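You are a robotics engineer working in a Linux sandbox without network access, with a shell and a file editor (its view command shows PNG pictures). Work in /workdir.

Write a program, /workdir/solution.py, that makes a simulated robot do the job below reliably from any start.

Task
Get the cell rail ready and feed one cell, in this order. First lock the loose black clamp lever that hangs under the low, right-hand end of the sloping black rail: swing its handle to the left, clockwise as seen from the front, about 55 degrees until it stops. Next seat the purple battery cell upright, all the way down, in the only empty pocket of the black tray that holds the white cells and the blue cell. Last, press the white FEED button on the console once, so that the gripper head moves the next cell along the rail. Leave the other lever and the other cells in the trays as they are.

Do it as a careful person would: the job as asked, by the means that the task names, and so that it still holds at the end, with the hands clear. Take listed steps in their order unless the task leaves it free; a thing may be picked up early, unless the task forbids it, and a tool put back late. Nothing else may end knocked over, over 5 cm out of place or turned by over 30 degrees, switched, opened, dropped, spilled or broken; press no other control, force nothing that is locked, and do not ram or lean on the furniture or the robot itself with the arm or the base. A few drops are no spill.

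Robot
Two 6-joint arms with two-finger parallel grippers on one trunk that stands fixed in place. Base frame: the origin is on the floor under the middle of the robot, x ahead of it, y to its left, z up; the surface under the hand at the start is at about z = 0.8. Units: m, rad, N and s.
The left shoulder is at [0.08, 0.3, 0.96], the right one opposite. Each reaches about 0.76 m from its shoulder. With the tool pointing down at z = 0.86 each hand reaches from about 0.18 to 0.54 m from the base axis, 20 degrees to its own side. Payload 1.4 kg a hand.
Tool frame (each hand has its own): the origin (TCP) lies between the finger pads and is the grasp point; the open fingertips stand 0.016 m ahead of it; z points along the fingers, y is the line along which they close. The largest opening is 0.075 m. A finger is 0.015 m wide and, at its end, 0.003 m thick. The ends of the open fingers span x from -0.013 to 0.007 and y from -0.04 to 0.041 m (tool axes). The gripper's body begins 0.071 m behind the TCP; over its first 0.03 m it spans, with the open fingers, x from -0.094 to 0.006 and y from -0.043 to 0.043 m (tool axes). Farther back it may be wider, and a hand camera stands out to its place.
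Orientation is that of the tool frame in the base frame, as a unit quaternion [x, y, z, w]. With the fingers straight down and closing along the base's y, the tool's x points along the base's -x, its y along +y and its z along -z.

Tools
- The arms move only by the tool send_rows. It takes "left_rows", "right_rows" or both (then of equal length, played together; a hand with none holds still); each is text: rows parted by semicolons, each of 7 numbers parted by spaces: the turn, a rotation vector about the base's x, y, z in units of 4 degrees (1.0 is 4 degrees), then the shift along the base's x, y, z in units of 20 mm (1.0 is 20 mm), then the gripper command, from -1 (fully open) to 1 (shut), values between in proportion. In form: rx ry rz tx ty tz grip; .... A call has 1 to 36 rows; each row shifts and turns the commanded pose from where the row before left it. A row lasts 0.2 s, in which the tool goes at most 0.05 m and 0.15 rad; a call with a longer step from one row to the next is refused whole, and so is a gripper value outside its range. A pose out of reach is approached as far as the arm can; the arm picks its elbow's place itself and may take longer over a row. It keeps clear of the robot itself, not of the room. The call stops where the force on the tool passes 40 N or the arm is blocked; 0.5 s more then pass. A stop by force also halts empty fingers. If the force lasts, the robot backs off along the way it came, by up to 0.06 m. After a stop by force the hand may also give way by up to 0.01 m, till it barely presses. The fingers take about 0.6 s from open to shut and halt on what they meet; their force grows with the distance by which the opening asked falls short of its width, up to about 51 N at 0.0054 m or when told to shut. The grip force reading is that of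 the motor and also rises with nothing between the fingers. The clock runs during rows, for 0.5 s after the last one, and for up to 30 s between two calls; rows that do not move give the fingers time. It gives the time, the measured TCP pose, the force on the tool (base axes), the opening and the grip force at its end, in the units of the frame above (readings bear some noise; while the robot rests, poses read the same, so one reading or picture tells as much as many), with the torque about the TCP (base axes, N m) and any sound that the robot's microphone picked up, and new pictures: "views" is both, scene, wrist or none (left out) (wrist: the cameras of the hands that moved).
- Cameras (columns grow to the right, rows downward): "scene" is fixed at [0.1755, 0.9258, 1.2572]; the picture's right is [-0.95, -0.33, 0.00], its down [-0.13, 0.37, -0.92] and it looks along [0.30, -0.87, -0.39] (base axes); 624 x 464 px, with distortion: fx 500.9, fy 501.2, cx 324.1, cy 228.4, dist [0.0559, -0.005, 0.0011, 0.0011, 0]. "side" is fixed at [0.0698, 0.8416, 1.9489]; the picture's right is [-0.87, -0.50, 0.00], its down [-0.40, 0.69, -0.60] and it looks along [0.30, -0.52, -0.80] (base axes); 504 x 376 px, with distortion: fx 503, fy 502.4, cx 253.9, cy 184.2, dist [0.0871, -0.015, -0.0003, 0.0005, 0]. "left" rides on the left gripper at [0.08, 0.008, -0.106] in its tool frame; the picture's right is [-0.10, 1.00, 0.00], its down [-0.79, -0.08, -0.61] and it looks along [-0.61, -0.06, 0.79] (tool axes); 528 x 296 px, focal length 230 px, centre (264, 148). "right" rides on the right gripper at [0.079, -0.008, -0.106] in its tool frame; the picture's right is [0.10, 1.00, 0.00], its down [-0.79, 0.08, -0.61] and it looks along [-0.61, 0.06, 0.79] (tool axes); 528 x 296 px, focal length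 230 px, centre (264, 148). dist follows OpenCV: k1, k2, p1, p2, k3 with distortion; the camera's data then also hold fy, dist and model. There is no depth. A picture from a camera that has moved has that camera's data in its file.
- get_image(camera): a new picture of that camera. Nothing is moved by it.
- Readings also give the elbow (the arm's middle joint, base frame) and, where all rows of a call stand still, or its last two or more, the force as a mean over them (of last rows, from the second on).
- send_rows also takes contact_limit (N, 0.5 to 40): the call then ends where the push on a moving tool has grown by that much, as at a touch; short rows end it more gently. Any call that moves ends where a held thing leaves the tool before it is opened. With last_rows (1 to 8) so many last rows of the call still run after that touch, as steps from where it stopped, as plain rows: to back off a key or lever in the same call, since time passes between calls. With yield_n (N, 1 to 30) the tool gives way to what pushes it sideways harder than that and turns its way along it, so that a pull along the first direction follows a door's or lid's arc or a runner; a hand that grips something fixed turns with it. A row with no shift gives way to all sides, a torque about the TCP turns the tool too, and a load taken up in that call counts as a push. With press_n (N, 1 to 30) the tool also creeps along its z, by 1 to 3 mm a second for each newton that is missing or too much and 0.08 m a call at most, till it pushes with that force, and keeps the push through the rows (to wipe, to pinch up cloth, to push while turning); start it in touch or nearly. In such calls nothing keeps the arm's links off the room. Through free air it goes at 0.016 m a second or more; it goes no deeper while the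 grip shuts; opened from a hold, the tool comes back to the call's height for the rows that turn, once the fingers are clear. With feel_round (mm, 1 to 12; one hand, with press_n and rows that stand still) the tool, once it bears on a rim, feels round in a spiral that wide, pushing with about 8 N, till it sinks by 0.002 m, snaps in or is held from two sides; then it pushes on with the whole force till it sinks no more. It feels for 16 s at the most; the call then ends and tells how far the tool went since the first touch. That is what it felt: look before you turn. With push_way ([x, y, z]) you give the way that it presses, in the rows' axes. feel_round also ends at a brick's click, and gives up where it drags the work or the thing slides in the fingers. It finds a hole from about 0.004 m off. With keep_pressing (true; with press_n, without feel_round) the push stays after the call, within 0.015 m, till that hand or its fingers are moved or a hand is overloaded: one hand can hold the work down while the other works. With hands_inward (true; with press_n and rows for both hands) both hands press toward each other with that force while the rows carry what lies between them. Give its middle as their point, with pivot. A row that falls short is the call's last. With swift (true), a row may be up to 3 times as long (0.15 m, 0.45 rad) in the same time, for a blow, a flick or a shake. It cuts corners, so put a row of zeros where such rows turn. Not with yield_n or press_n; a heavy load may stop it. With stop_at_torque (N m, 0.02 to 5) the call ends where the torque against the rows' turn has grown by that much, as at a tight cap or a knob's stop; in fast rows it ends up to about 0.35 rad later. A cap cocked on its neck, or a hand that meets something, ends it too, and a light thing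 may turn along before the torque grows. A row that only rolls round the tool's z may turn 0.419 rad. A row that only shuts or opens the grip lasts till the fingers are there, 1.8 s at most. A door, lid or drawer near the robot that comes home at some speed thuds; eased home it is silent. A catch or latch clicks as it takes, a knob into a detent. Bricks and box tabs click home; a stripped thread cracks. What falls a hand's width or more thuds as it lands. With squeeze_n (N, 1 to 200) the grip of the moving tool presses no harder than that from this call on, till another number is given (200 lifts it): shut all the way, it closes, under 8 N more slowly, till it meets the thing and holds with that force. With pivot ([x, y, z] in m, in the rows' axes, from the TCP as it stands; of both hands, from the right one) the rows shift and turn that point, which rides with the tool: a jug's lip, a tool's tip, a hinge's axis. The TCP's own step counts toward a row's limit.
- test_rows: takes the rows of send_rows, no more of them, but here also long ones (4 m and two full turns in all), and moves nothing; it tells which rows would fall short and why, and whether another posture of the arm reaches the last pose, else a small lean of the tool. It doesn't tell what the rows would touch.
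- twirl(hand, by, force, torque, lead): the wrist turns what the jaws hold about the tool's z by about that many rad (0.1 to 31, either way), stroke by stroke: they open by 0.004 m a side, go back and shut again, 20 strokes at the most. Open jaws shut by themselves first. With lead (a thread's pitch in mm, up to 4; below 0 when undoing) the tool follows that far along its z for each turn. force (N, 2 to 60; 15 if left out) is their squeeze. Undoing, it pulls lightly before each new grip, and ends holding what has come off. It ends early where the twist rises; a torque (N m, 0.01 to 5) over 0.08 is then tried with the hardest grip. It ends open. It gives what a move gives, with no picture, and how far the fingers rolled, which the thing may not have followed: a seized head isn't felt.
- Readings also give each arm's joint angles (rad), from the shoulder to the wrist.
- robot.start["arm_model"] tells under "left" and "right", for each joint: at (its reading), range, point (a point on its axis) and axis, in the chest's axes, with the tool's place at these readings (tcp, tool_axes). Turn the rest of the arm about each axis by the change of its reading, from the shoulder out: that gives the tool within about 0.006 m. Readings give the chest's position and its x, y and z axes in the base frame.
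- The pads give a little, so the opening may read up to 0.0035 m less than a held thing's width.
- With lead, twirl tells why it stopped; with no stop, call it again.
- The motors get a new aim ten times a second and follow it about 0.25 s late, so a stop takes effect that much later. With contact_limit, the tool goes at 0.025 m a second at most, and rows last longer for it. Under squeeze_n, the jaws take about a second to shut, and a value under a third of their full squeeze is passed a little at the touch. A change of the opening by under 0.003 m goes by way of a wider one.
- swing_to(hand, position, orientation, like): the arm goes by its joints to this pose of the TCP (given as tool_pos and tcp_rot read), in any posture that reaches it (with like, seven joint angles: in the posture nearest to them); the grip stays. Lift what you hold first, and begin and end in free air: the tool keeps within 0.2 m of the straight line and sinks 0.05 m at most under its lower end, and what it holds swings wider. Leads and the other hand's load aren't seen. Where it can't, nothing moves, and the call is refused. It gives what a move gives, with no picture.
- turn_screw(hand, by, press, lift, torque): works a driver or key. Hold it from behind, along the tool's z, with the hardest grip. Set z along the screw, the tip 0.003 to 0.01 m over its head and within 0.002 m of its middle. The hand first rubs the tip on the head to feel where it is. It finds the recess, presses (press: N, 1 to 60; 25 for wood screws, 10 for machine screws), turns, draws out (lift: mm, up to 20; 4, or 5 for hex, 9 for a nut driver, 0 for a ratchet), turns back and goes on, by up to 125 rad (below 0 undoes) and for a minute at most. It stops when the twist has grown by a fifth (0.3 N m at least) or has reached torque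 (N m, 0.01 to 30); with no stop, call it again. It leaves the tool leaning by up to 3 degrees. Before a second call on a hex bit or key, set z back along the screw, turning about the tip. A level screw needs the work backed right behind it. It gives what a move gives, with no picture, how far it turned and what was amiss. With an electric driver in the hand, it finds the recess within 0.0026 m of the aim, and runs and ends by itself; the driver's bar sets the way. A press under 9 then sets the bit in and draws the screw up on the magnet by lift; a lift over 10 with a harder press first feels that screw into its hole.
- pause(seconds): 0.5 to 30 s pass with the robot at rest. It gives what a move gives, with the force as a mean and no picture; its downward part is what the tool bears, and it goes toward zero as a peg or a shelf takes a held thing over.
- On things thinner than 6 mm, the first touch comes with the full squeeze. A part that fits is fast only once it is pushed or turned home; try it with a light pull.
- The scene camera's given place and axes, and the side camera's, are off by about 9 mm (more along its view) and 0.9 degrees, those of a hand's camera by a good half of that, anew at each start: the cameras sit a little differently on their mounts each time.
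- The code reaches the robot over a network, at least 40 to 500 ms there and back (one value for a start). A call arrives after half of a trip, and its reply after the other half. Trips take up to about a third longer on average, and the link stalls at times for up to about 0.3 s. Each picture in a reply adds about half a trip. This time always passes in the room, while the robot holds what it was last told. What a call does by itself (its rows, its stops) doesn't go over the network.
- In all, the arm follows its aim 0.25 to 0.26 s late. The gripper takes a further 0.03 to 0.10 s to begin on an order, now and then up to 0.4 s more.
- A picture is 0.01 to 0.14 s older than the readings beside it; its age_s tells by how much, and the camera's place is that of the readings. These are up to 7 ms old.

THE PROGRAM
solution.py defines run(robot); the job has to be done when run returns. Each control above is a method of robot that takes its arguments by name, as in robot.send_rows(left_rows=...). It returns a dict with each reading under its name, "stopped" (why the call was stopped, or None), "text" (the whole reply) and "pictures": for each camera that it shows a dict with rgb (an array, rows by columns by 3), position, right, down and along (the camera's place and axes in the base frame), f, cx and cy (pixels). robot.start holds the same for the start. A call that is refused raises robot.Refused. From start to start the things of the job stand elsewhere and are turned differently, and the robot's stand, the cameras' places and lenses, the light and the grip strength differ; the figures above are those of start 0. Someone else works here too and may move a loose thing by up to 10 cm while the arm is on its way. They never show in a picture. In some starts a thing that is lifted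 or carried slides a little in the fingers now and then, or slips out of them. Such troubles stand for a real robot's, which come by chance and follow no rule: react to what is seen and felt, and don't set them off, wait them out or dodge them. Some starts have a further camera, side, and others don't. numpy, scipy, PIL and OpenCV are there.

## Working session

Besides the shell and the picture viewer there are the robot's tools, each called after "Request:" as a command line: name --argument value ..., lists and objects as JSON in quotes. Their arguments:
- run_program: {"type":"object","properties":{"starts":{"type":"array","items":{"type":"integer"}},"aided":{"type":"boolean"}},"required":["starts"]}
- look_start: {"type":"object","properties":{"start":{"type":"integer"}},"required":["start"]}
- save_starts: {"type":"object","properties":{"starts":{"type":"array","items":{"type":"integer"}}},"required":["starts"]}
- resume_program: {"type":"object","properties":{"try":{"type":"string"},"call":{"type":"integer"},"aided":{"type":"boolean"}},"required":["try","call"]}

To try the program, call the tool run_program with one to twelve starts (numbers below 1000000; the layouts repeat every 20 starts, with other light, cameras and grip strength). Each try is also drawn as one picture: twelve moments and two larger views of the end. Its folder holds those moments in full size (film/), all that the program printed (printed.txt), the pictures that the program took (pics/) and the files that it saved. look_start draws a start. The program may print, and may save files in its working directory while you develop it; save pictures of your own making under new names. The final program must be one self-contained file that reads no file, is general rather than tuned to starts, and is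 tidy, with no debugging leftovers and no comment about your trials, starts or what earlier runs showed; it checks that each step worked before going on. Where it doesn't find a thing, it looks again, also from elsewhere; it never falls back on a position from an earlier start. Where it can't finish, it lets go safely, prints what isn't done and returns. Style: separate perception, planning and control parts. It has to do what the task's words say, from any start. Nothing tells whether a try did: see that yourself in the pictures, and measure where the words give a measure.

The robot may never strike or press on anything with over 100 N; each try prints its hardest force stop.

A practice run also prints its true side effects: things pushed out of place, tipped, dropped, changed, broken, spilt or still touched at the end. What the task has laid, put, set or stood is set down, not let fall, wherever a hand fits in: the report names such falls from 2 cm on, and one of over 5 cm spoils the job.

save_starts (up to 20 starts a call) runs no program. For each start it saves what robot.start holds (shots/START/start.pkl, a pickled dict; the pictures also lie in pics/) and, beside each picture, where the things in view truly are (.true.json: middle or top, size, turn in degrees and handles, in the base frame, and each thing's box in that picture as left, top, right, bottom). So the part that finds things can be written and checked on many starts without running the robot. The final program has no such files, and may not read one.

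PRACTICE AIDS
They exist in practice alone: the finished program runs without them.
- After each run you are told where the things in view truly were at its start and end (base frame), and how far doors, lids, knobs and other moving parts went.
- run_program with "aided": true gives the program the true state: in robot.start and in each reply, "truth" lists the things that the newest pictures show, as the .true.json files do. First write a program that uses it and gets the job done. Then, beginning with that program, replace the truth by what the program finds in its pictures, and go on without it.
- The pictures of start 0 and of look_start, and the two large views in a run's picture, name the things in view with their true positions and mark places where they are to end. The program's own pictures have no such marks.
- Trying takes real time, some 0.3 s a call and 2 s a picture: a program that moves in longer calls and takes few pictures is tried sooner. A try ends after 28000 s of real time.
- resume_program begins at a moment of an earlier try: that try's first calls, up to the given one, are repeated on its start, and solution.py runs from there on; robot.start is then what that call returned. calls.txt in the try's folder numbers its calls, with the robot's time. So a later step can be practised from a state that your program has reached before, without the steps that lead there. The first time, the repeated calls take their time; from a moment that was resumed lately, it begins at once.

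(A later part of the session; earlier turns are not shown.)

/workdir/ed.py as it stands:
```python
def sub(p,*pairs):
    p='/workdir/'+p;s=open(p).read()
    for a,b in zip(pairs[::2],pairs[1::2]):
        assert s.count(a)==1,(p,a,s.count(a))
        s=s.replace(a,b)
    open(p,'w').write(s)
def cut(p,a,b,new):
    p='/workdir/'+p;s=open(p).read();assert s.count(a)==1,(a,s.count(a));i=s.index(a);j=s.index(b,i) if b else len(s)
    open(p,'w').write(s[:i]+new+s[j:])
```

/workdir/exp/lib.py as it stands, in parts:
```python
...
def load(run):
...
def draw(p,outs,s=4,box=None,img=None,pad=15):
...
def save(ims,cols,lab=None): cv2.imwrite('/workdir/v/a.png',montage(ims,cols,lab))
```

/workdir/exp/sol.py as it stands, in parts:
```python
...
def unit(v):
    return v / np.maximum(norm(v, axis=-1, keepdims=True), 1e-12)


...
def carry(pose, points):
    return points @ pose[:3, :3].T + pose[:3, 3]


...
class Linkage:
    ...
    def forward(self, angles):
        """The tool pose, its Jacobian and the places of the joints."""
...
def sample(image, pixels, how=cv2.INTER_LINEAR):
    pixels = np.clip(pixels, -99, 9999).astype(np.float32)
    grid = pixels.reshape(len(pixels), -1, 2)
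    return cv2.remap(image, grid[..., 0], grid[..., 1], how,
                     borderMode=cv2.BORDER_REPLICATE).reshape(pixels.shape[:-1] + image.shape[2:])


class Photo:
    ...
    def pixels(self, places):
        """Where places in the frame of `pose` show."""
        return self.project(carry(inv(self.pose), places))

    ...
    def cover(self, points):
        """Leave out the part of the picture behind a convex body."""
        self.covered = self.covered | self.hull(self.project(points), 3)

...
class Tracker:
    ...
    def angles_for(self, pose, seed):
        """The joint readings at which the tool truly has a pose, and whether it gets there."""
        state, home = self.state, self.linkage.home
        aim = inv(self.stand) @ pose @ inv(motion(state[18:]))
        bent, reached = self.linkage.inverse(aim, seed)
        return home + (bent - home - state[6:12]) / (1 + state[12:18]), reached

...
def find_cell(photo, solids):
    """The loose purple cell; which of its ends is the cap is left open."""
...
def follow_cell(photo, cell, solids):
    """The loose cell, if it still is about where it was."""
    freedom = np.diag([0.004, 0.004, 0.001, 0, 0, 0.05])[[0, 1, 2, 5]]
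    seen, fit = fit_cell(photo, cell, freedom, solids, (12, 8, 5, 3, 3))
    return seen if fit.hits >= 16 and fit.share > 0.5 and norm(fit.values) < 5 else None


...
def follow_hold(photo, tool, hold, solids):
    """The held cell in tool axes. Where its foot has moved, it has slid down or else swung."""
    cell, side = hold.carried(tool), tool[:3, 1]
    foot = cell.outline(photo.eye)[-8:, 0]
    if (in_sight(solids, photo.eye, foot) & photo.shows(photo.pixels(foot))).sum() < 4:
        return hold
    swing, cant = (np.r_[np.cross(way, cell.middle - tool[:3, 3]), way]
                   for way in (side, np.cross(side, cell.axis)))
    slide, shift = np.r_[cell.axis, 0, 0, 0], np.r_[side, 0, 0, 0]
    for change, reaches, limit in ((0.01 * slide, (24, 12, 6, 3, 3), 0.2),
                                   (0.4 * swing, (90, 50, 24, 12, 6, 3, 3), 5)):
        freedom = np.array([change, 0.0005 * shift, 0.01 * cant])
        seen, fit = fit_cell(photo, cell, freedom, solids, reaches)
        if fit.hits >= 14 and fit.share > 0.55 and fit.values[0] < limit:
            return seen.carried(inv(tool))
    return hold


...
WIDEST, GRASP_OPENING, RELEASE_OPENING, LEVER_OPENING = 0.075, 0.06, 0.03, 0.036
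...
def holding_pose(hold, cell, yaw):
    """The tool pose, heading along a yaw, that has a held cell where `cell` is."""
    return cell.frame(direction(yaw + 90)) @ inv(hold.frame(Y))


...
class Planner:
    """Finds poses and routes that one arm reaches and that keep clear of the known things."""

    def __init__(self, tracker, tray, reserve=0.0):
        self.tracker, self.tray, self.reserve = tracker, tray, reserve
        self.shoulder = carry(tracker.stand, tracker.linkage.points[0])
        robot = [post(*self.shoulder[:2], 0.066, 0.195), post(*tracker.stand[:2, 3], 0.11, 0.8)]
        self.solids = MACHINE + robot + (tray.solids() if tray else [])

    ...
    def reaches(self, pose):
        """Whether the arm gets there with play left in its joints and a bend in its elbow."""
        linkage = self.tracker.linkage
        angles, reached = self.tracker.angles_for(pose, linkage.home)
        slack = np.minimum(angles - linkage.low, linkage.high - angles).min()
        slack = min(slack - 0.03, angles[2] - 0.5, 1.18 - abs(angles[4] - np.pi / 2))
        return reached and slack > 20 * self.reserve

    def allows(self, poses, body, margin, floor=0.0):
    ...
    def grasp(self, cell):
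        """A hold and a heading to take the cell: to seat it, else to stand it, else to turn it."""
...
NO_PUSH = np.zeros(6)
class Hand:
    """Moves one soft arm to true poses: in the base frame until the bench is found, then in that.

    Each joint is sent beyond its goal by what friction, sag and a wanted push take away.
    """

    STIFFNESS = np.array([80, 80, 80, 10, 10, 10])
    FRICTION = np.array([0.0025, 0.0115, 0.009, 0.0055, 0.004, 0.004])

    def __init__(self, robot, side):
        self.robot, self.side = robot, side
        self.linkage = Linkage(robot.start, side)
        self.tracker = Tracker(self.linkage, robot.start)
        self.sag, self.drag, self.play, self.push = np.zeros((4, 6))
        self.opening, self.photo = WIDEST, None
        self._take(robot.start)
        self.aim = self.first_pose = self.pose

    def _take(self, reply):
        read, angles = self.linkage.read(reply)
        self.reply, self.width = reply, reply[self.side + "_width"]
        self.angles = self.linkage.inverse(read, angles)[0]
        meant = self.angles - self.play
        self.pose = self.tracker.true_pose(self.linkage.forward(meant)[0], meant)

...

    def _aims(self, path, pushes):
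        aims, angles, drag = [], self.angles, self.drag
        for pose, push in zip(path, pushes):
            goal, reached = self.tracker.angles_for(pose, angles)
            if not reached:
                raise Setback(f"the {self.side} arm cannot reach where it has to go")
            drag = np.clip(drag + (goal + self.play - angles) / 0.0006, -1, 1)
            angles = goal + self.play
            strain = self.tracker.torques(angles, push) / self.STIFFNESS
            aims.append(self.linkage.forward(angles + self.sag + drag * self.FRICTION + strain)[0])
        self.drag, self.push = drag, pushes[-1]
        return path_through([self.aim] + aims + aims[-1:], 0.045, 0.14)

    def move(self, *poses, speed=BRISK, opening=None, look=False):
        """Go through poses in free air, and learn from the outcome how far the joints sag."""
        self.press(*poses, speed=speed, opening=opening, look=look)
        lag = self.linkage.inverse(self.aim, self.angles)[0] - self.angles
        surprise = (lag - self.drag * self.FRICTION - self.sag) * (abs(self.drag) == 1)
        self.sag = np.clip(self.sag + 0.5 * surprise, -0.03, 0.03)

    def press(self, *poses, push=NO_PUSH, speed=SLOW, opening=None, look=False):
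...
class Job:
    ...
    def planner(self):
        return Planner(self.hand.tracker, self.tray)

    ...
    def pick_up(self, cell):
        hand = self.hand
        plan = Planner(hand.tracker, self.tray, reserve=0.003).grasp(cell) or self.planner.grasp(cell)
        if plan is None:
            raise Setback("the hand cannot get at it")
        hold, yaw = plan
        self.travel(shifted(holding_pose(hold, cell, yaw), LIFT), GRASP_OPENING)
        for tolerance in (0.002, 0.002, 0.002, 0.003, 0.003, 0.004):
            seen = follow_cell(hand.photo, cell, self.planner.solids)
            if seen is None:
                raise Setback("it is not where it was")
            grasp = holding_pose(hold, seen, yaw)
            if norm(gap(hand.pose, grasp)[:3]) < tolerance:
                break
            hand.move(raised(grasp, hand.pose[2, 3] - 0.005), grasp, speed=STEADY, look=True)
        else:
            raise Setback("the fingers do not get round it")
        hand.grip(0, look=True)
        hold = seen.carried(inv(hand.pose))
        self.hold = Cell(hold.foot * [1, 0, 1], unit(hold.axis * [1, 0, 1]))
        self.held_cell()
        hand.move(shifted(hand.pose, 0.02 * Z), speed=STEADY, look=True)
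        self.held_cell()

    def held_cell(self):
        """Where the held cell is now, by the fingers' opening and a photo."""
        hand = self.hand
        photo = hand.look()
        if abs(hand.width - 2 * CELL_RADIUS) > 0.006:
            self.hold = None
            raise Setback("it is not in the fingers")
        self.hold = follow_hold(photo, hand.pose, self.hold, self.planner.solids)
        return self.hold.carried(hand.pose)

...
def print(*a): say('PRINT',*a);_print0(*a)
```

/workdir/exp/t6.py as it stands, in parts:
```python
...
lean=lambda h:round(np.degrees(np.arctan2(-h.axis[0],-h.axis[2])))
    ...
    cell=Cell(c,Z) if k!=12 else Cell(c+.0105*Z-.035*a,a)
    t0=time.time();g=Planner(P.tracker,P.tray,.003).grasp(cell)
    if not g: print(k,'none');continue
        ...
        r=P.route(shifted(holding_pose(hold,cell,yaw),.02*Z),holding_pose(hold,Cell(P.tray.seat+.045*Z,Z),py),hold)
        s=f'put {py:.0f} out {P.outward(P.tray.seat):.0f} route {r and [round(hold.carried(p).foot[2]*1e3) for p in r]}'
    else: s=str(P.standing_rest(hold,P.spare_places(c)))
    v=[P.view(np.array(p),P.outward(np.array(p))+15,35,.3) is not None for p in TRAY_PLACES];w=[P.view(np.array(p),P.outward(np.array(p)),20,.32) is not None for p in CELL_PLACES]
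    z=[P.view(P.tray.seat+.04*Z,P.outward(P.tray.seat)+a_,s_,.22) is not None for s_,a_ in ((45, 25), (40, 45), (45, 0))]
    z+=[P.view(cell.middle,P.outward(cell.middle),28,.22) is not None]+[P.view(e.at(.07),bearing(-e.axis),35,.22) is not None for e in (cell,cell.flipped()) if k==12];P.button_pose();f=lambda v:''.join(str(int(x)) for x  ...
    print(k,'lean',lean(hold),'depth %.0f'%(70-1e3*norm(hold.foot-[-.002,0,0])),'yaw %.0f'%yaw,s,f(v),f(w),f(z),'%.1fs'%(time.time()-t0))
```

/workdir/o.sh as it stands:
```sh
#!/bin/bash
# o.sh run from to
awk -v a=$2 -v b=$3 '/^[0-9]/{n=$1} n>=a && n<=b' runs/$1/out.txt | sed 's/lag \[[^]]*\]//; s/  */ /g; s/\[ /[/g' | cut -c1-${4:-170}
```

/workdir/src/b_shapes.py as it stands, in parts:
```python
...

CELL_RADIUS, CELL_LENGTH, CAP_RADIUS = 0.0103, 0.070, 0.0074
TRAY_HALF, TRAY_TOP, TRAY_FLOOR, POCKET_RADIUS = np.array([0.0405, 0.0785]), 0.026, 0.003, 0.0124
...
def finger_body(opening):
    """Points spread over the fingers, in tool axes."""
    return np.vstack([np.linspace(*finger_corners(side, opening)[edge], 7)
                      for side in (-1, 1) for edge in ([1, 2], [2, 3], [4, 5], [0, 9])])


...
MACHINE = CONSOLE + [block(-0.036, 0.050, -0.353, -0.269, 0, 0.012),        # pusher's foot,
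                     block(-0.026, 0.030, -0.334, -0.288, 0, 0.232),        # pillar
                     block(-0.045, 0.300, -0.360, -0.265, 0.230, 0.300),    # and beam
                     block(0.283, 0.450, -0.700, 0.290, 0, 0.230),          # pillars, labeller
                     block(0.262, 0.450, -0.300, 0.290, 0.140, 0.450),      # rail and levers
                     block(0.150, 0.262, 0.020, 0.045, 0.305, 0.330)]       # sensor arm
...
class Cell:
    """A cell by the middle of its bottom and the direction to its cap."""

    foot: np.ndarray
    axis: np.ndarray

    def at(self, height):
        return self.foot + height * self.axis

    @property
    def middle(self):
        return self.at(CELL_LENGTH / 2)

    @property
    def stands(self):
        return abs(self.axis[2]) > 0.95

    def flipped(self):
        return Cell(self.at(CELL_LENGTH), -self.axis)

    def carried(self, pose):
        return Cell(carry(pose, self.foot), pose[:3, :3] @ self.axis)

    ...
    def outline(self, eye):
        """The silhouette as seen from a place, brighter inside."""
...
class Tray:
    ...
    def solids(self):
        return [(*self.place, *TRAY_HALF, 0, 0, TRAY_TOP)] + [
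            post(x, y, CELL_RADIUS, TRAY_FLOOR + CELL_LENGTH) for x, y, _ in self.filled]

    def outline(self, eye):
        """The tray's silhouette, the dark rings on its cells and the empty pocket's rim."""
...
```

```bash
cd /workdir/exp && cat > t16.py <<'P'
import pickle,numpy as np
np.set_printoptions(precision=1,linewidth=200,suppress=True)
D=pickle.load(open('lag.pkl','rb'));N=max(d['n'] for d in D)+1
W=np.array([2,4,5,4,2.5,2.5])
def fit(per,glob=True):
    X=[];y=[];jj=[]
    for d in D:
        Ji=np.linalg.inv(d['J'])
        for j in range(6):
            if abs(d['drag'][j])<1 or d['dq'][j]*d['drag'][j]<.003: continue
            a=np.zeros((6,5));z=d['Jz'][j];a[j]=[1,d['drag'][j],z,z*d['held'],d['drag'][j]*abs(z)]
            c=np.zeros((N+1,6));c[d['n']]=Ji[j]*per;c[N]=Ji[j]*glob
            X.append(np.r_[a.ravel(),c.ravel()]/W[j]);y.append(d['lag'][j]*1e3/W[j]);jj.append(j)
    X,y,jj=map(np.array,(X,y,jj));lam=np.r_[np.tile([.1,.05,.05,.01,.05],6),np.full(6*N,.7),[.1]*6]
    c=np.linalg.solve(X.T@X+np.diag(lam**2),X.T@y);r=(y-X@c)*W[jj]
    print('rms',np.array([r[jj==j].std() for j in range(6)]),'mad',np.array([1.48*np.median(abs(r[jj==j])) for j in range(6)]));return c
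fit(0,0);c=fit(0);print(c[-6:]);c=fit(1);print(c[:30].reshape(6,5));print(c[30:].reshape(-1,6))
P
python3 t16.py
```

```text
rms [2.1 5.1 8.6 6.3 3.  2.6] mad [1.7 3.8 6.1 5.7 2.8 2.2]
rms [2.1 5.2 8.4 6.2 2.9 2.5] mad [1.5 3.8 6.2 5.6 3.  2.3]
[ 0.   0.1 -0.  -0.4  0.8 -0.6]
rms [1.8 4.9 8.  6.  2.6 2.3] mad [1.6 3.6 5.7 5.1 2.5 2.3]
[[ -0.    2.4   0.    0.    0. ]
 [ -0.1   3.9   3.7   8.7  19.3]
 [  4.2   7.4  16.   10.5  -0.5]
 [ -2.5   5.   -8.5  61.   18.7]
 [ -0.9   3.8   1.4   9.   13.4]
 [ -0.6   3.8  16.2 -69.3  23.8]]
[[-0.4 -0.1  0.3  0.3 -0.2  0.4]
 [ 0.1  0.1 -1.2  0.1  1.6 -0.2]
 [-0.1 -0.3 -0.5 -1.   0.7  1.4]
 [-0.   0.3 -0.3 -0.2  0.3  1.4]
 [ 0.2  0.9 -0.3  0.7  0.5  0.3]
 [-0.2  0.1  0.8 -0.8 -1.6 -0. ]
 [ 0.3 -0.4 -0.5 -0.4 -0.3 -0.3]
 [ 0.4 -0.4 -0.4  0.6  1.3  1. ]
 [ 0.5 -0.2  0.5  0.  -1.3 -1.4]
 [ 0.   0.   0.5 -0.6  0.3  1.3]
 [-0.5 -0.   1.  -0.1 -0.3  0.4]
 [-0.4 -0.4  0.6  0.8 -0.5 -1.1]
 [-0.   0.2  0.4 -1.6 -1.   0.5]
 [ 0.7  0.1 -0.5  0.5 -0.1 -1.8]
 [-0.3 -0.1 -0.2  1.5  2.6 -1.7]
 [-0.2 -0.3  0.  -0.1 -0.3 -0. ]
 [ 0.1  0.5 -0.1  0.4 -1.6 -0. ]
 [-0.2  0.   0.2 -0.4  0.7 -0.9]]
```

```bash
cd /workdir/exp && cat > t17.py <<'P'
import pickle,numpy as np
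np.set_printoptions(precision=1,linewidth=200,suppress=True)
D=pickle.load(open('lag.pkl','rb'));A=lambda k:np.array([d[k] for d in D])
lag,drag,dq,Jz,held,n,q,J,I=map(A,('lag','drag','dq','Jz','held','n','q','J','i'))
F=np.array([2.4,3.9,7.4,5,3.8,3.8])+np.array([0,19.3,0,18,0,0])*abs(Jz)
R=lag*1e3-drag*F-held[:,None]*Jz*.7/np.array([80,80,80,10,10,10])*1e3
m=(abs(drag[:,1:4])==1).all(1)&((dq*drag)[:,1:4]>.003).all(1)
print(m.sum());print(np.corrcoef(R[m][:,1:4].T)*10)
for a,b in((0,.7),(.7,1),(1,1.4),(1.4,1.9),(1.9,2.3),(2.3,3)):
    k=m&(q[:,2]>a)&(q[:,2]<b);C=np.einsum('nij,nj->ni',J[k],R[k]);print(a,b,k.sum(),'mean',R[k].mean(0)[1:4],'sd',R[k].std(0)[1:4],'along drag',(R*drag)[k].mean(0)[1:4],'cart sd',C.std(0))
k=m[1:]&m[:-1]&(np.diff(I)==1);print('autocorr',[round(np.corrcoef(R[1:][k][:,j],R[:-1][k][:,j])[0,1],2) for j in range(6)])
for i in (2,3,4,5,6,14,15):
    k=I==i;print(i,drag[k].mean(0)[1:4],'mean',R[k].mean(0)[1:4],'sd',R[k].std(0)[1:4],R[k][:,2].round())
P
python3 t17.py
```

```text
288
[[10.  -6.7  6.3]
 [-6.7 10.  -8.2]
 [ 6.3 -8.2 10. ]]
0 0.7 37 mean [-1.5 -6.4  3. ] sd [ 9.7 18.5 10.6] along drag [-1.5  4.   2.1] cart sd [ 1.5  1.1  5.5  4.7 12.   2.4]
0.7 1 40 mean [-1.4 -3.5  0.1] sd [4.7 7.  6. ] along drag [0.3 2.6 0.5] cart sd [0.6 0.9 1.8 3.3 4.8 2.6]
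1 1.4 52 mean [-1.1 -3.6  0.8] sd [5.6 9.9 7.8] along drag [-0.6 -1.  -1.3] cart sd [1.1 0.8 2.5 3.  5.3 2.5]
1.4 1.9 104 mean [-2.2 -0.5 -0.4] sd [3.5 4.8 4.8] along drag [ 0.8 -1.3 -0.2] cart sd [0.8 0.9 1.2 2.5 3.7 2.6]
1.9 2.3 19 mean [-1.8 -0.5 -0.7] sd [3.1 3.9 3.4] along drag [0.1 1.1 1.2] cart sd [0.8 0.5 0.7 3.  2.3 2.5]
2.3 3 33 mean [-1.  -1.1 -1.6] sd [3.6 3.2 4.1] along drag [-1.6  0.4  0.5] cart sd [0.7 0.7 0.7 2.2 2.8 2.8]
autocorr [np.float64(0.55), np.float64(-0.19), np.float64(0.2), np.float64(-0.04), np.float64(0.31), np.float64(0.23)]
2 [ 0.1 -0.1 -0.7] mean [-1.7 -1.2  1.2] sd [3.2 2.5 4.1] [-2.  1. -3. -2. -2. -5.  3. -2. -1. -3. -6. -0.  2. -1.  2.]
3 [ 0.9 -0.9 -0.6] mean [-2.3 -2.3  1. ] sd [2.5 4.7 4.4] [ -2.   4.  -7.  -1.  -4.  -2.   2.  -4.  -3.  -4.   2. -18.  -2.  -3.  -2.   2.  -1.]
4 [ 1. -1. -1.] mean [-3.3  1.5 -3. ] sd [2.4 2.6 3.4] [ 2.  3.  3. -1.  5.  5. -3.  2. -2.  2.  5.  2.  1.  0. -0. -2.  4.]
5 [ 1.  -0.1 -1. ] mean [-2.9  1.5 -0.4] sd [2.7 5.1 4.8] [ 3. -2. -2. 17.  3.  1. -3. -9. -1.  1.  3.  2.  4.  0.  1.  7.  1.]
6 [ 1.  -0.1 -0.1] mean [-3.1 -1.7 -1.4] sd [2.7 4.9 4.6] [ -4.  -0.  -4.   0.  -9.  -5.  -5.  -7. -10.  -0.  -0.   4.   5.   1.   7.   4.  -5.]
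14 [-0.5  0.5  0.1] mean [-0.9 -3.6  3.9] sd [ 8.7 11.   8.4] [ -7.  -2.   6.  -3.  -5.  -2.   2.   4.  -8.  -5.  15.   0.   2. -36. -15.]
15 [-0.2  0.2  0.5] mean [-0.9 -7.3  5. ] sd [4.8 9.3 6.5] [-13.  -5.  -1.  -1. -11.   0.  -4.   1. -17.  -2. -39. -11.  -7.  -4.  -5.  -4.  -4.]
```

```bash
cd /workdir && python3 - <<'P'
from ed import *
sub('src/d_things.py','''    foot = cell.outline(photo.eye)[-8:, 0]
''','''    photo.cover(carry(inv(photo.pose) @ tool, finger_body(2 * CELL_RADIUS)))
    foot = cell.outline(photo.eye)[-8:, 0]
''','(24, 12, 6, 3, 3), 0.2)','(24, 12, 6, 3, 3), 0.6)')
sub('src/f_control.py','''    FRICTION = np.array([0.0025, 0.0115, 0.009, 0.0055, 0.004, 0.004])
''','''    FRICTION = np.array([0.0024, 0.004, 0.0074, 0.005, 0.004, 0.004])
    FRICTION_PER_REACH = np.array([0, 0.019, 0, 0.018, 0, 0])
    SAG = np.array([0, -0.0017, -0.002, 0, 0, 0])
''','''        self.sag, self.drag, self.play, self.push = np.zeros((4, 6))
        self.opening, self.photo = WIDEST, None
''','''        self.drag, self.play, self.push = np.zeros((3, 6))
        self.sag, self.load = self.SAG, 0.0
        self.opening, self.photo = WIDEST, None
''','''            strain = self.tracker.torques(angles, push) / self.STIFFNESS
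            aims.append(self.linkage.forward(angles + self.sag + drag * self.FRICTION + strain)[0])
''','''            aims.append(self.linkage.forward(angles + self._lead(angles, drag, push))[0])
''','''    def _aims(self''','''    def _lead(self, angles, drag, push):
        reach = self.linkage.forward(angles)[1][2]
        torques = self.tracker.torques(angles, push) + self.load * reach
        friction = self.FRICTION + self.FRICTION_PER_REACH * abs(reach)
        return self.sag + drag * friction + torques / self.STIFFNESS

    def _aims(self''',
'''(lag - self.drag * self.FRICTION - self.sag) * (abs(self.drag) == 1)
        self.sag = np.clip(self.sag + 0.5 * surprise, -0.03, 0.03)
''','''(lag - self._lead(self.angles, self.drag, NO_PUSH)) * (abs(self.drag) == 1)
        self.sag = self.sag + 0.2 * surprise / max(1, abs(surprise).max() / 0.01)
''','self.sag, self.load = self.SAG, 0.0','self.sag = self.SAG',
'''        torques = self.tracker.torques(angles, push) + self.load * reach
''','''        torques = self.tracker.torques(angles, push) + CELL_WEIGHT * self.holds_cell * reach
''','''    def _take(self''','''    @property
    def holds_cell(self):
        return self.opening == 0 and abs(self.width - 2 * CELL_RADIUS) < 0.005

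    def _take(self''')
sub('src/b_shapes.py','CELL_RADIUS, CELL_LENGTH, CAP_RADIUS = 0.0103, 0.070, 0.0074','CELL_RADIUS, CELL_LENGTH, CELL_WEIGHT, CAP_RADIUS = 0.0103, 0.070, 0.7, 0.0074')
sub('src/e_planning.py','''tray, reserve=0.0):
        self.tracker, self.tray, self.reserve = tracker, tray, reserve
''','''tray, reserve=0.0, bend=0.5):
        self.tracker, self.tray, self.reserve, self.bend = tracker, tray, reserve, bend
''','''        slack = min(slack - 0.03, angles[2] - 0.5, 1.18 - abs(angles[4] - np.pi / 2))
        return reached and slack > 20 * self.reserve
''','''        slack = min(slack, 1.21 - abs(angles[4] - np.pi / 2))
        return reached and slack > 0.03 + 20 * self.reserve and angles[2] > self.bend
''')
sub('src/g_job.py','''        plan = Planner(hand.tracker, self.tray, reserve=0.003).grasp(cell) or self.planner.grasp(cell)
''','''        plan = plan_grasp(hand.tracker, self.tray, cell)
''','if abs(hand.width - 2 * CELL_RADIUS) > 0.006:','if not hand.holds_cell:')
open('src/e_planning.py','a').write('''

def plan_grasp(tracker, tray, cell):
    """A grasp that leaves as much room and reach to spare as can be had."""
    plans = (Planner(tracker, tray, reserve, bend).grasp(cell)
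             for reserve, bend in ((0.003, 0.85), (0.003, 0.7), (0.002, 0.57), (0, 0.5)))
    return next(filter(None, plans), None)
''')
sub('exp/t6.py','Planner(P.tracker,P.tray,.003).grasp(cell)','plan_grasp(P.tracker,P.tray,cell)',"s=f'put {py:.0f}","s=f'q3 {P.tracker.angles_for(holding_pose(hold,Cell(P.tray.seat,Z),py),P.tracker.linkage.home)[0][2]:.2f} put {py:.0f}")
cut('exp/t6.py','    v=[P.view','    print(k,\'lean','')
sub('exp/t6.py','f(v),f(w),f(z),','')
P
./build.sh solution.py exp/log.py && ./build.sh exp/sol.py exp/log.py
cd exp; python3 t6.py | grep -v "lean 20"; cat > t18.py <<'P'
from lib import *
from t6 import lean
for run in sys.argv[1:]:
    run=run.split('/')[-1];P=load(run);hold=None;out=[]
    for i,p in P.items():
        so=MACHINE+p.tray.solids();w=p.r[p.r['hand']+'_width']
        if p.who[:2]==['grip','pick_up']:
            c=find_cell(P[i-1],so)
            if c is None: print('nocell',i);hold=None;continue
            c=follow_cell(P[i-1],c,so) or c;hold=c.carried(inv(p.tool))
            if hold.axis[0]>0: hold=hold.flipped()
            hold=Cell(hold.foot*[1,0,1],unit(hold.axis*[1,0,1]))
        if abs(w-.0202)>.003: hold=None
        if hold is None: continue
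        r=[]
        for s in (0,.004,.012):
            h0=Cell(hold.at(s),hold.axis);h=follow_hold(p,p.tool,h0,so)
            r.append(np.nan if h is h0 else 99 if abs(lean(h)-lean(hold))>1 else (h.foot-hold.foot)@hold.axis*1e3)
        out.append([i]+r)
    o=np.array(out);print(run,len(o),'kept',np.isnan(o[:,1:]).sum(0),'med',np.nanmedian(o[:,1:],0),'bad',[list(map(float,x.round())) for x in o if (abs(x[1:])>1.8).any()][:8])
P
(python3 t18.py ../runs/012_start{0,2,5,15,17} ../runs/011_start{4,33} ../runs/013_start3* & python3 t18.py ../runs/013_start2*; wait)
```

```text
2 lean 44 depth 17 yaw 15 q3 1.10 put 18 out 30 route [79, 79, 48] 0.8s
5 lean 40 depth 17 yaw -1 q3 1.12 put 12 out 20 route [93, 93, 48] 0.5s
7 lean 35 depth 17 yaw 12 q3 1.15 put 25 out 21 route [93, 93, 48] 0.5s
11 lean 25 depth 17 yaw 43 q3 1.17 put 35 out 35 route [93, 93, 48] 0.2s
12 lean 60 depth 12 yaw 25 q3 2.43 put 62 out 30 route [130, 91, 48] 0.1s
13 lean 52 depth 8 yaw 33 q3 0.96 put 4 out 28 route [100, 100, 48] 1.8s
14 lean 44 depth 12 yaw 26 q3 1.11 put 30 out 30 route [88, 88, 48] 1.7s
15 lean 44 depth 12 yaw -0 q3 1.11 put 11 out 19 route [88, 88, 48] 0.9s
16 lean 40 depth 17 yaw 26 q3 1.14 put 12 out 20 route [93, 93, 48] 0.5s
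18 lean 35 depth 17 yaw -3 q3 1.09 put 33 out 21 route [93, 93, 48] 0.5s
012_start0 6 kept [2 2 1] med [-0.  -0.   0.2] bad [[25.0, nan, nan, 8.0]]
013_start21 8 kept [2 2 1] med [-0.1 -0.  -0. ] bad [[30.0, nan, nan, 10.0]]
013_start23 6 kept [0 0 0] med [-0.4 -0.4 -0.4] bad []
013_start26 38 kept [4 2 3] med [-1.8 -1.7 -1.7] bad [[28.0, 99.0, -2.0, -2.0], [29.0, nan, 99.0, 99.0], [31.0, -2.0, -2.0, -2.0], [33.0, -2.0, -2.0, -2.0], [36.0, -2.0, -2.0, -2.0], [37.0, -2.0, -2.0, -2.0], [42.0, -2.0, -2.0, -2.0], [43.0, 99.0, -2.0, 99.0]]
013_start27 78 kept [2 2 1] med [-0.1 -0.1 -0.1] bad [[112.0, nan, nan, 5.0]]
013_start28 13 kept [2 2 2] med [-1.  -0.9 -0.9] bad [[31.0, -0.0, 99.0, -1.0], [34.0, nan, nan, 99.0]]
013_start29 7 kept [2 2 1] med [0.8 0.8 1. ] bad [[28.0, nan, nan, 12.0]]Traceback (most recent call last):
  File "/workdir/exp/t18.py", line 8, in <module>
    c=find_cell(P[i-1],so)
  File "/workdir/exp/sol.py", line 1523, in g
    FITS.clear();r=f(*a,**k);say('  ',name,None if r is None else fmt(r,*a),' '.join(FITS[-6:]));return r
                   ~^^^^^^^^
  File "/workdir/exp/sol.py", line 769, in find_cell
    fits = [fit_cell(photo, guess, on_table, solids, (14, 10, 7, 5, 3, 3)) for guess in guesses]
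            ~~~~~~~~^^^^^^^^^^^^^^^^^^^^^^^^^^^^^^^^^^^^^^^^^^^^^^^^^^^^^^
  File "/workdir/exp/sol.py", line 742, in fit_cell
    fit = fit_outline(photo, photo.purpling,
                      lambda v: carry(to_camera, cell.varied(v @ freedom).outline(photo.eye)[keep]),
                      np.eye(len(freedom)), reaches=reaches, noise=0.8)
  File "/workdir/exp/sol.py", line 1527, in fit_outline
    f=_fit0(*a,**k);FITS.append(f'{f.hits}/{f.shown}');return f
  File "/workdir/exp/sol.py", line 518, in fit_outline
    found, good = snap(edges, pixels, normals, reach)
                  ~~~~^^^^^^^^^^^^^^^^^^^^^^^^^^^^^^^
  File "/workdir/exp/sol.py", line 485, in snap
    rise, steps = edges(np.stack([rays - beside, rays, rays + beside], 2)), steps[5:-5]
                  ~~~~~^^^^^^^^^^^^^^^^^^^^^^^^^^^^^^^^^^^^^^^^^^^^^^^^^^^
  File "/workdir/exp/sol.py", line 460, in purpling
    profile = sample(self.colour, strips, cv2.INTER_CUBIC).mean(2)
              ~~~~~~^^^^^^^^^^^^^^^^^^^^^^^^^^^^^^^^^^^^^^
  File "/workdir/exp/sol.py", line 391, in sample
    grid = pixels.reshape(len(pixels), -1, 2)
ValueError: cannot reshape array of size 0 into shape (0,newaxis,2)
```

```bash
cd /workdir && python3 - <<'P'
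from ed import *
sub('src/c_photo.py','''    pixels = np.clip(pixels, -99, 9999).astype(np.float32)
    grid = pixels.reshape(len(pixels), -1, 2)
    return cv2.remap(image, grid[..., 0], grid[..., 1], how,
                     borderMode=cv2.BORDER_REPLICATE).reshape(pixels.shape[:-1] + image.shape[2:])
''','''    shape = pixels.shape[:-1] + image.shape[2:]
    if pixels.size == 0:
        return np.zeros(shape)
    grid = np.clip(pixels, -99, 9999).astype(np.float32).reshape(len(pixels), -1, 2)
    return cv2.remap(image, grid, None, how, borderMode=cv2.BORDER_REPLICATE).reshape(shape)
''')
sub('src/e_planning.py','((0.003, 0.85), (0.003, 0.7), ','((0.003, 0.72), ')
P
./build.sh exp/sol.py exp/log.py;  ./o.sh 013_start26 21 36 150 | grep -v "marks"; cd exp; cat > t13.py <<'P'
from lib import *
ims=[];lab=[]
P=load('013_start26')
g=[i for i,p in P.items() if p.who[:2]==['grip','pick_up']][0];so=MACHINE+P[g].tray.solids()
c=find_cell(P[g-1],so);c=follow_cell(P[g-1],c,so);hold=c.carried(inv(P[g].tool));hold=Cell(hold.foot*[1,0,1],unit(hold.axis*[1,0,1]))
for i in (g-1,g,g+1,28,29,43):
    p=P[i];ims.append(draw(p,[(c if i<g else hold.carried(p.tool)).outline(p.eye),p.tray.outline(p.eye)],s=4,box=[215,40,305,200]));lab.append(str(i))
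save(ims,6,lab)
P
python3 t13.py
```

```text
21 move<travel<look_at 56.1 at [-255. 23.8 126.9] err [-4.3 -1.9 0.1] [0.1 -0.1 -0.5] w 59.8 
 find_cell [-234.6 30.1 35. ] ax [0. 0. 57.] true-err [-0.6 1.1 0. ] tilt 0 vs 0.0 42/48 23/48
 grasp 0.003 (20.0, array([16., -0., 50.]), 34)
22 move<travel<pick_up 58.8 at [-236.5 30.1 90.7] err [-0.4 1. -1.6] [-0.3 0.4 0.3] w 59.8 
 follow_cell [-233.8 30.5 35.7] ax [0. 0. 57.] true-err [0.2 1.5 0.7] tilt 0 vs 0.0 47/48
23 move<pick_up<seat_cell 61.4 at [-235.6 29. 53.7] err [-0.3 -0.4 0.7] [-0.1 0.4 -0.2] w 59.8 
 follow_cell [-233.7 30.9 36.1] ax [0. 0. 57.] true-err [0.3 1.9 1.1] tilt 0 vs 0.0 43/48
24 grip<pick_up<seat_cell 63.3 at [-236.8 28. 51.7] err [-1.5 -1.4 -1.4] [-0.1 0.6 -0.3] w 20.3 
 follow_hold [13. 0.2 49.5] lean 19.5 foot [-233.6 30.8 0.6] true-err [0.6 1.5 0.6] tilt 0 vs 0.4 26/27
25 move<pick_up<seat_cell 65.4 at [-237.1 26.8 71. ] err [-0.3 -1.2 -0.7] [0.2 -0. -0.1] w 20.3 
 follow_hold [13. 0.3 49.5] lean 19.5 foot [-233.9 29.7 20. ] true-err [0.3 1.4 0. ] tilt 0 vs 0.6 26/27
26 move<travel<deliver 69.4 at [-108.2 79.8 91.2] err [0.1 -1. -2.8] [-0.3 0.2 0.2] w 20.3 
 follow_hold [13.2 0.3 50. ] lean 19.5 foot [-104.8 81.8 39.6] true-err [1.3 0.9 -1.4] tilt 1 vs 0.3 21/28
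 follow_tray [-104.2 82.6 3. ] 0.1 72/110
27 move<hover<deliver 71.7 at [-108.2 79.2 81.7] err [-0.4 -1.2 -1.9] [-0.1 0.3 -0.1] w 20.3 
 follow_hold [13.1 0.2 49.9] lean 19.5 foot [-104.7 81.1 30.3] true-err [1.4 1.4 -0.7] tilt 1 vs 0.4 23/27
 follow_tray [-104.5 82.7 3. ] 0.1 62/106
28 move<hover<deliver 73.8 at [-108. 80.1 82. ] err [0.1 -0.4 -1.4] [-0.1 0.2 -0.1] w 20.3 
 follow_hold [13.2 0.3 50. ] lean 19.5 foot [-104.6 82.4 30.5] true-err [1.5 1.4 -1.5] tilt 0 vs 0.2 20/27
 follow_tray [-104.3 82.6 3. ] 0.2 61/108
29 enter_pocket<deliver<seat_cell 76.4 at [-109. 80. 76.3] err [-1. -0.1 11.8] [0.3 -0.2 0. ] w 20.3 
 follow_hold [13.1 -0.1 49.6] lean 19.5 foot [-105.2 82.2 25.2] true-err [1.7 1.2 -0.8] tilt 0 vs 0.2 18/27
30 move<enter_pocket<deliver 78.5 at [-110.3 78.6 79. ] err [-2.3 -1.5 -3. ] [-0.3 0.3 -0. ] w 20.3 
 follow_hold [13.7 -0.2 49.2] lean 20.3 foot [-107.6 79.9 28. ] true-err [1. 0.6 -1. ] tilt 1 vs 1.5 20/27
 follow_tray [-104.3 82.6 3. ] 0.1 69/101
31 move<hover<deliver 80.8 at [-108. 81. 83.9] err [-0.1 0.7 1. ] [0.1 -0. 0.3] w 20.3 
 follow_hold [13.8 -0.1 49.4] lean 20.3 foot [-104.5 83.6 32.8] true-err [1.5 1.5 -0.2] tilt 1 vs 0.1 22/27
 follow_tray [-104.2 82.8 3. ] 0.1 61/106
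32 enter_pocket<deliver<seat_cell 83.3 at [-105.9 81.5 75.8] err [2.1 0.5 11.7] [0.4 -0.6 -0.1] w 20.3 
 follow_hold [13.7 -0.2 49.4] lean 20.3 foot [-101.8 84.3 24.8] true-err [1.8 1. -1.2] tilt 2 vs 0.8 21/27
33 move<enter_pocket<deliver 85.3 at [-106.8 80.7 85. ] err [1.2 -0.3 1.1] [0. 0.1 0.1] w 20.3 
 follow_hold [14.7 -0.1 48.6] lean 21.6 foot [-104.4 82.7 34.3] true-err [0.3 1. -0.7] tilt 1 vs 1.3 22/27
 follow_tray [-103.6 83. 3. ] 0.3 65/108
34 move<hover<deliver 87.5 at [-104.6 81.5 83.4] err [0.5 0.9 0.8] [-0.1 0.2 -0. ] w 20.3 
 follow_hold [14.7 -0.3 48.6] lean 21.6 foot [-101.2 83.7 32.8] true-err [0.8 0.9 -0.2] tilt 2 vs 0.3 26/27
 follow_tray [-103.8 82.8 3. ] 0.3 55/107
35 move<hover<deliver 89.6 at [-104.7 81.4 82.9] err [0.5 1.1 0.3] [-0.1 -0.1 -0. ] w 20.3 
 follow_hold [14.7 -0.2 48.6] lean 21.6 foot [-101.2 83.8 32.3] true-err [0.7 0.9 -0.7] tilt 2 vs 0.3 23/28
 follow_tray [-103.9 82.9 3. ] 0.2 54/107
36 move<hover<deliver 91.7 at [-106.3 78.6 82.1] err [-1.1 -1.7 -0.5] [0.2 -0.2 -0.3] w 20.3 
 follow_hold [14.7 -0.1 48.7] lean 21.6 foot [-102.8 81.4 31.5] true-err [1.1 1.3 -0.5] tilt 2 vs 0.3 26/28
 follow_tray [-103.7 82.9 3. ] 0.2 61/109
```

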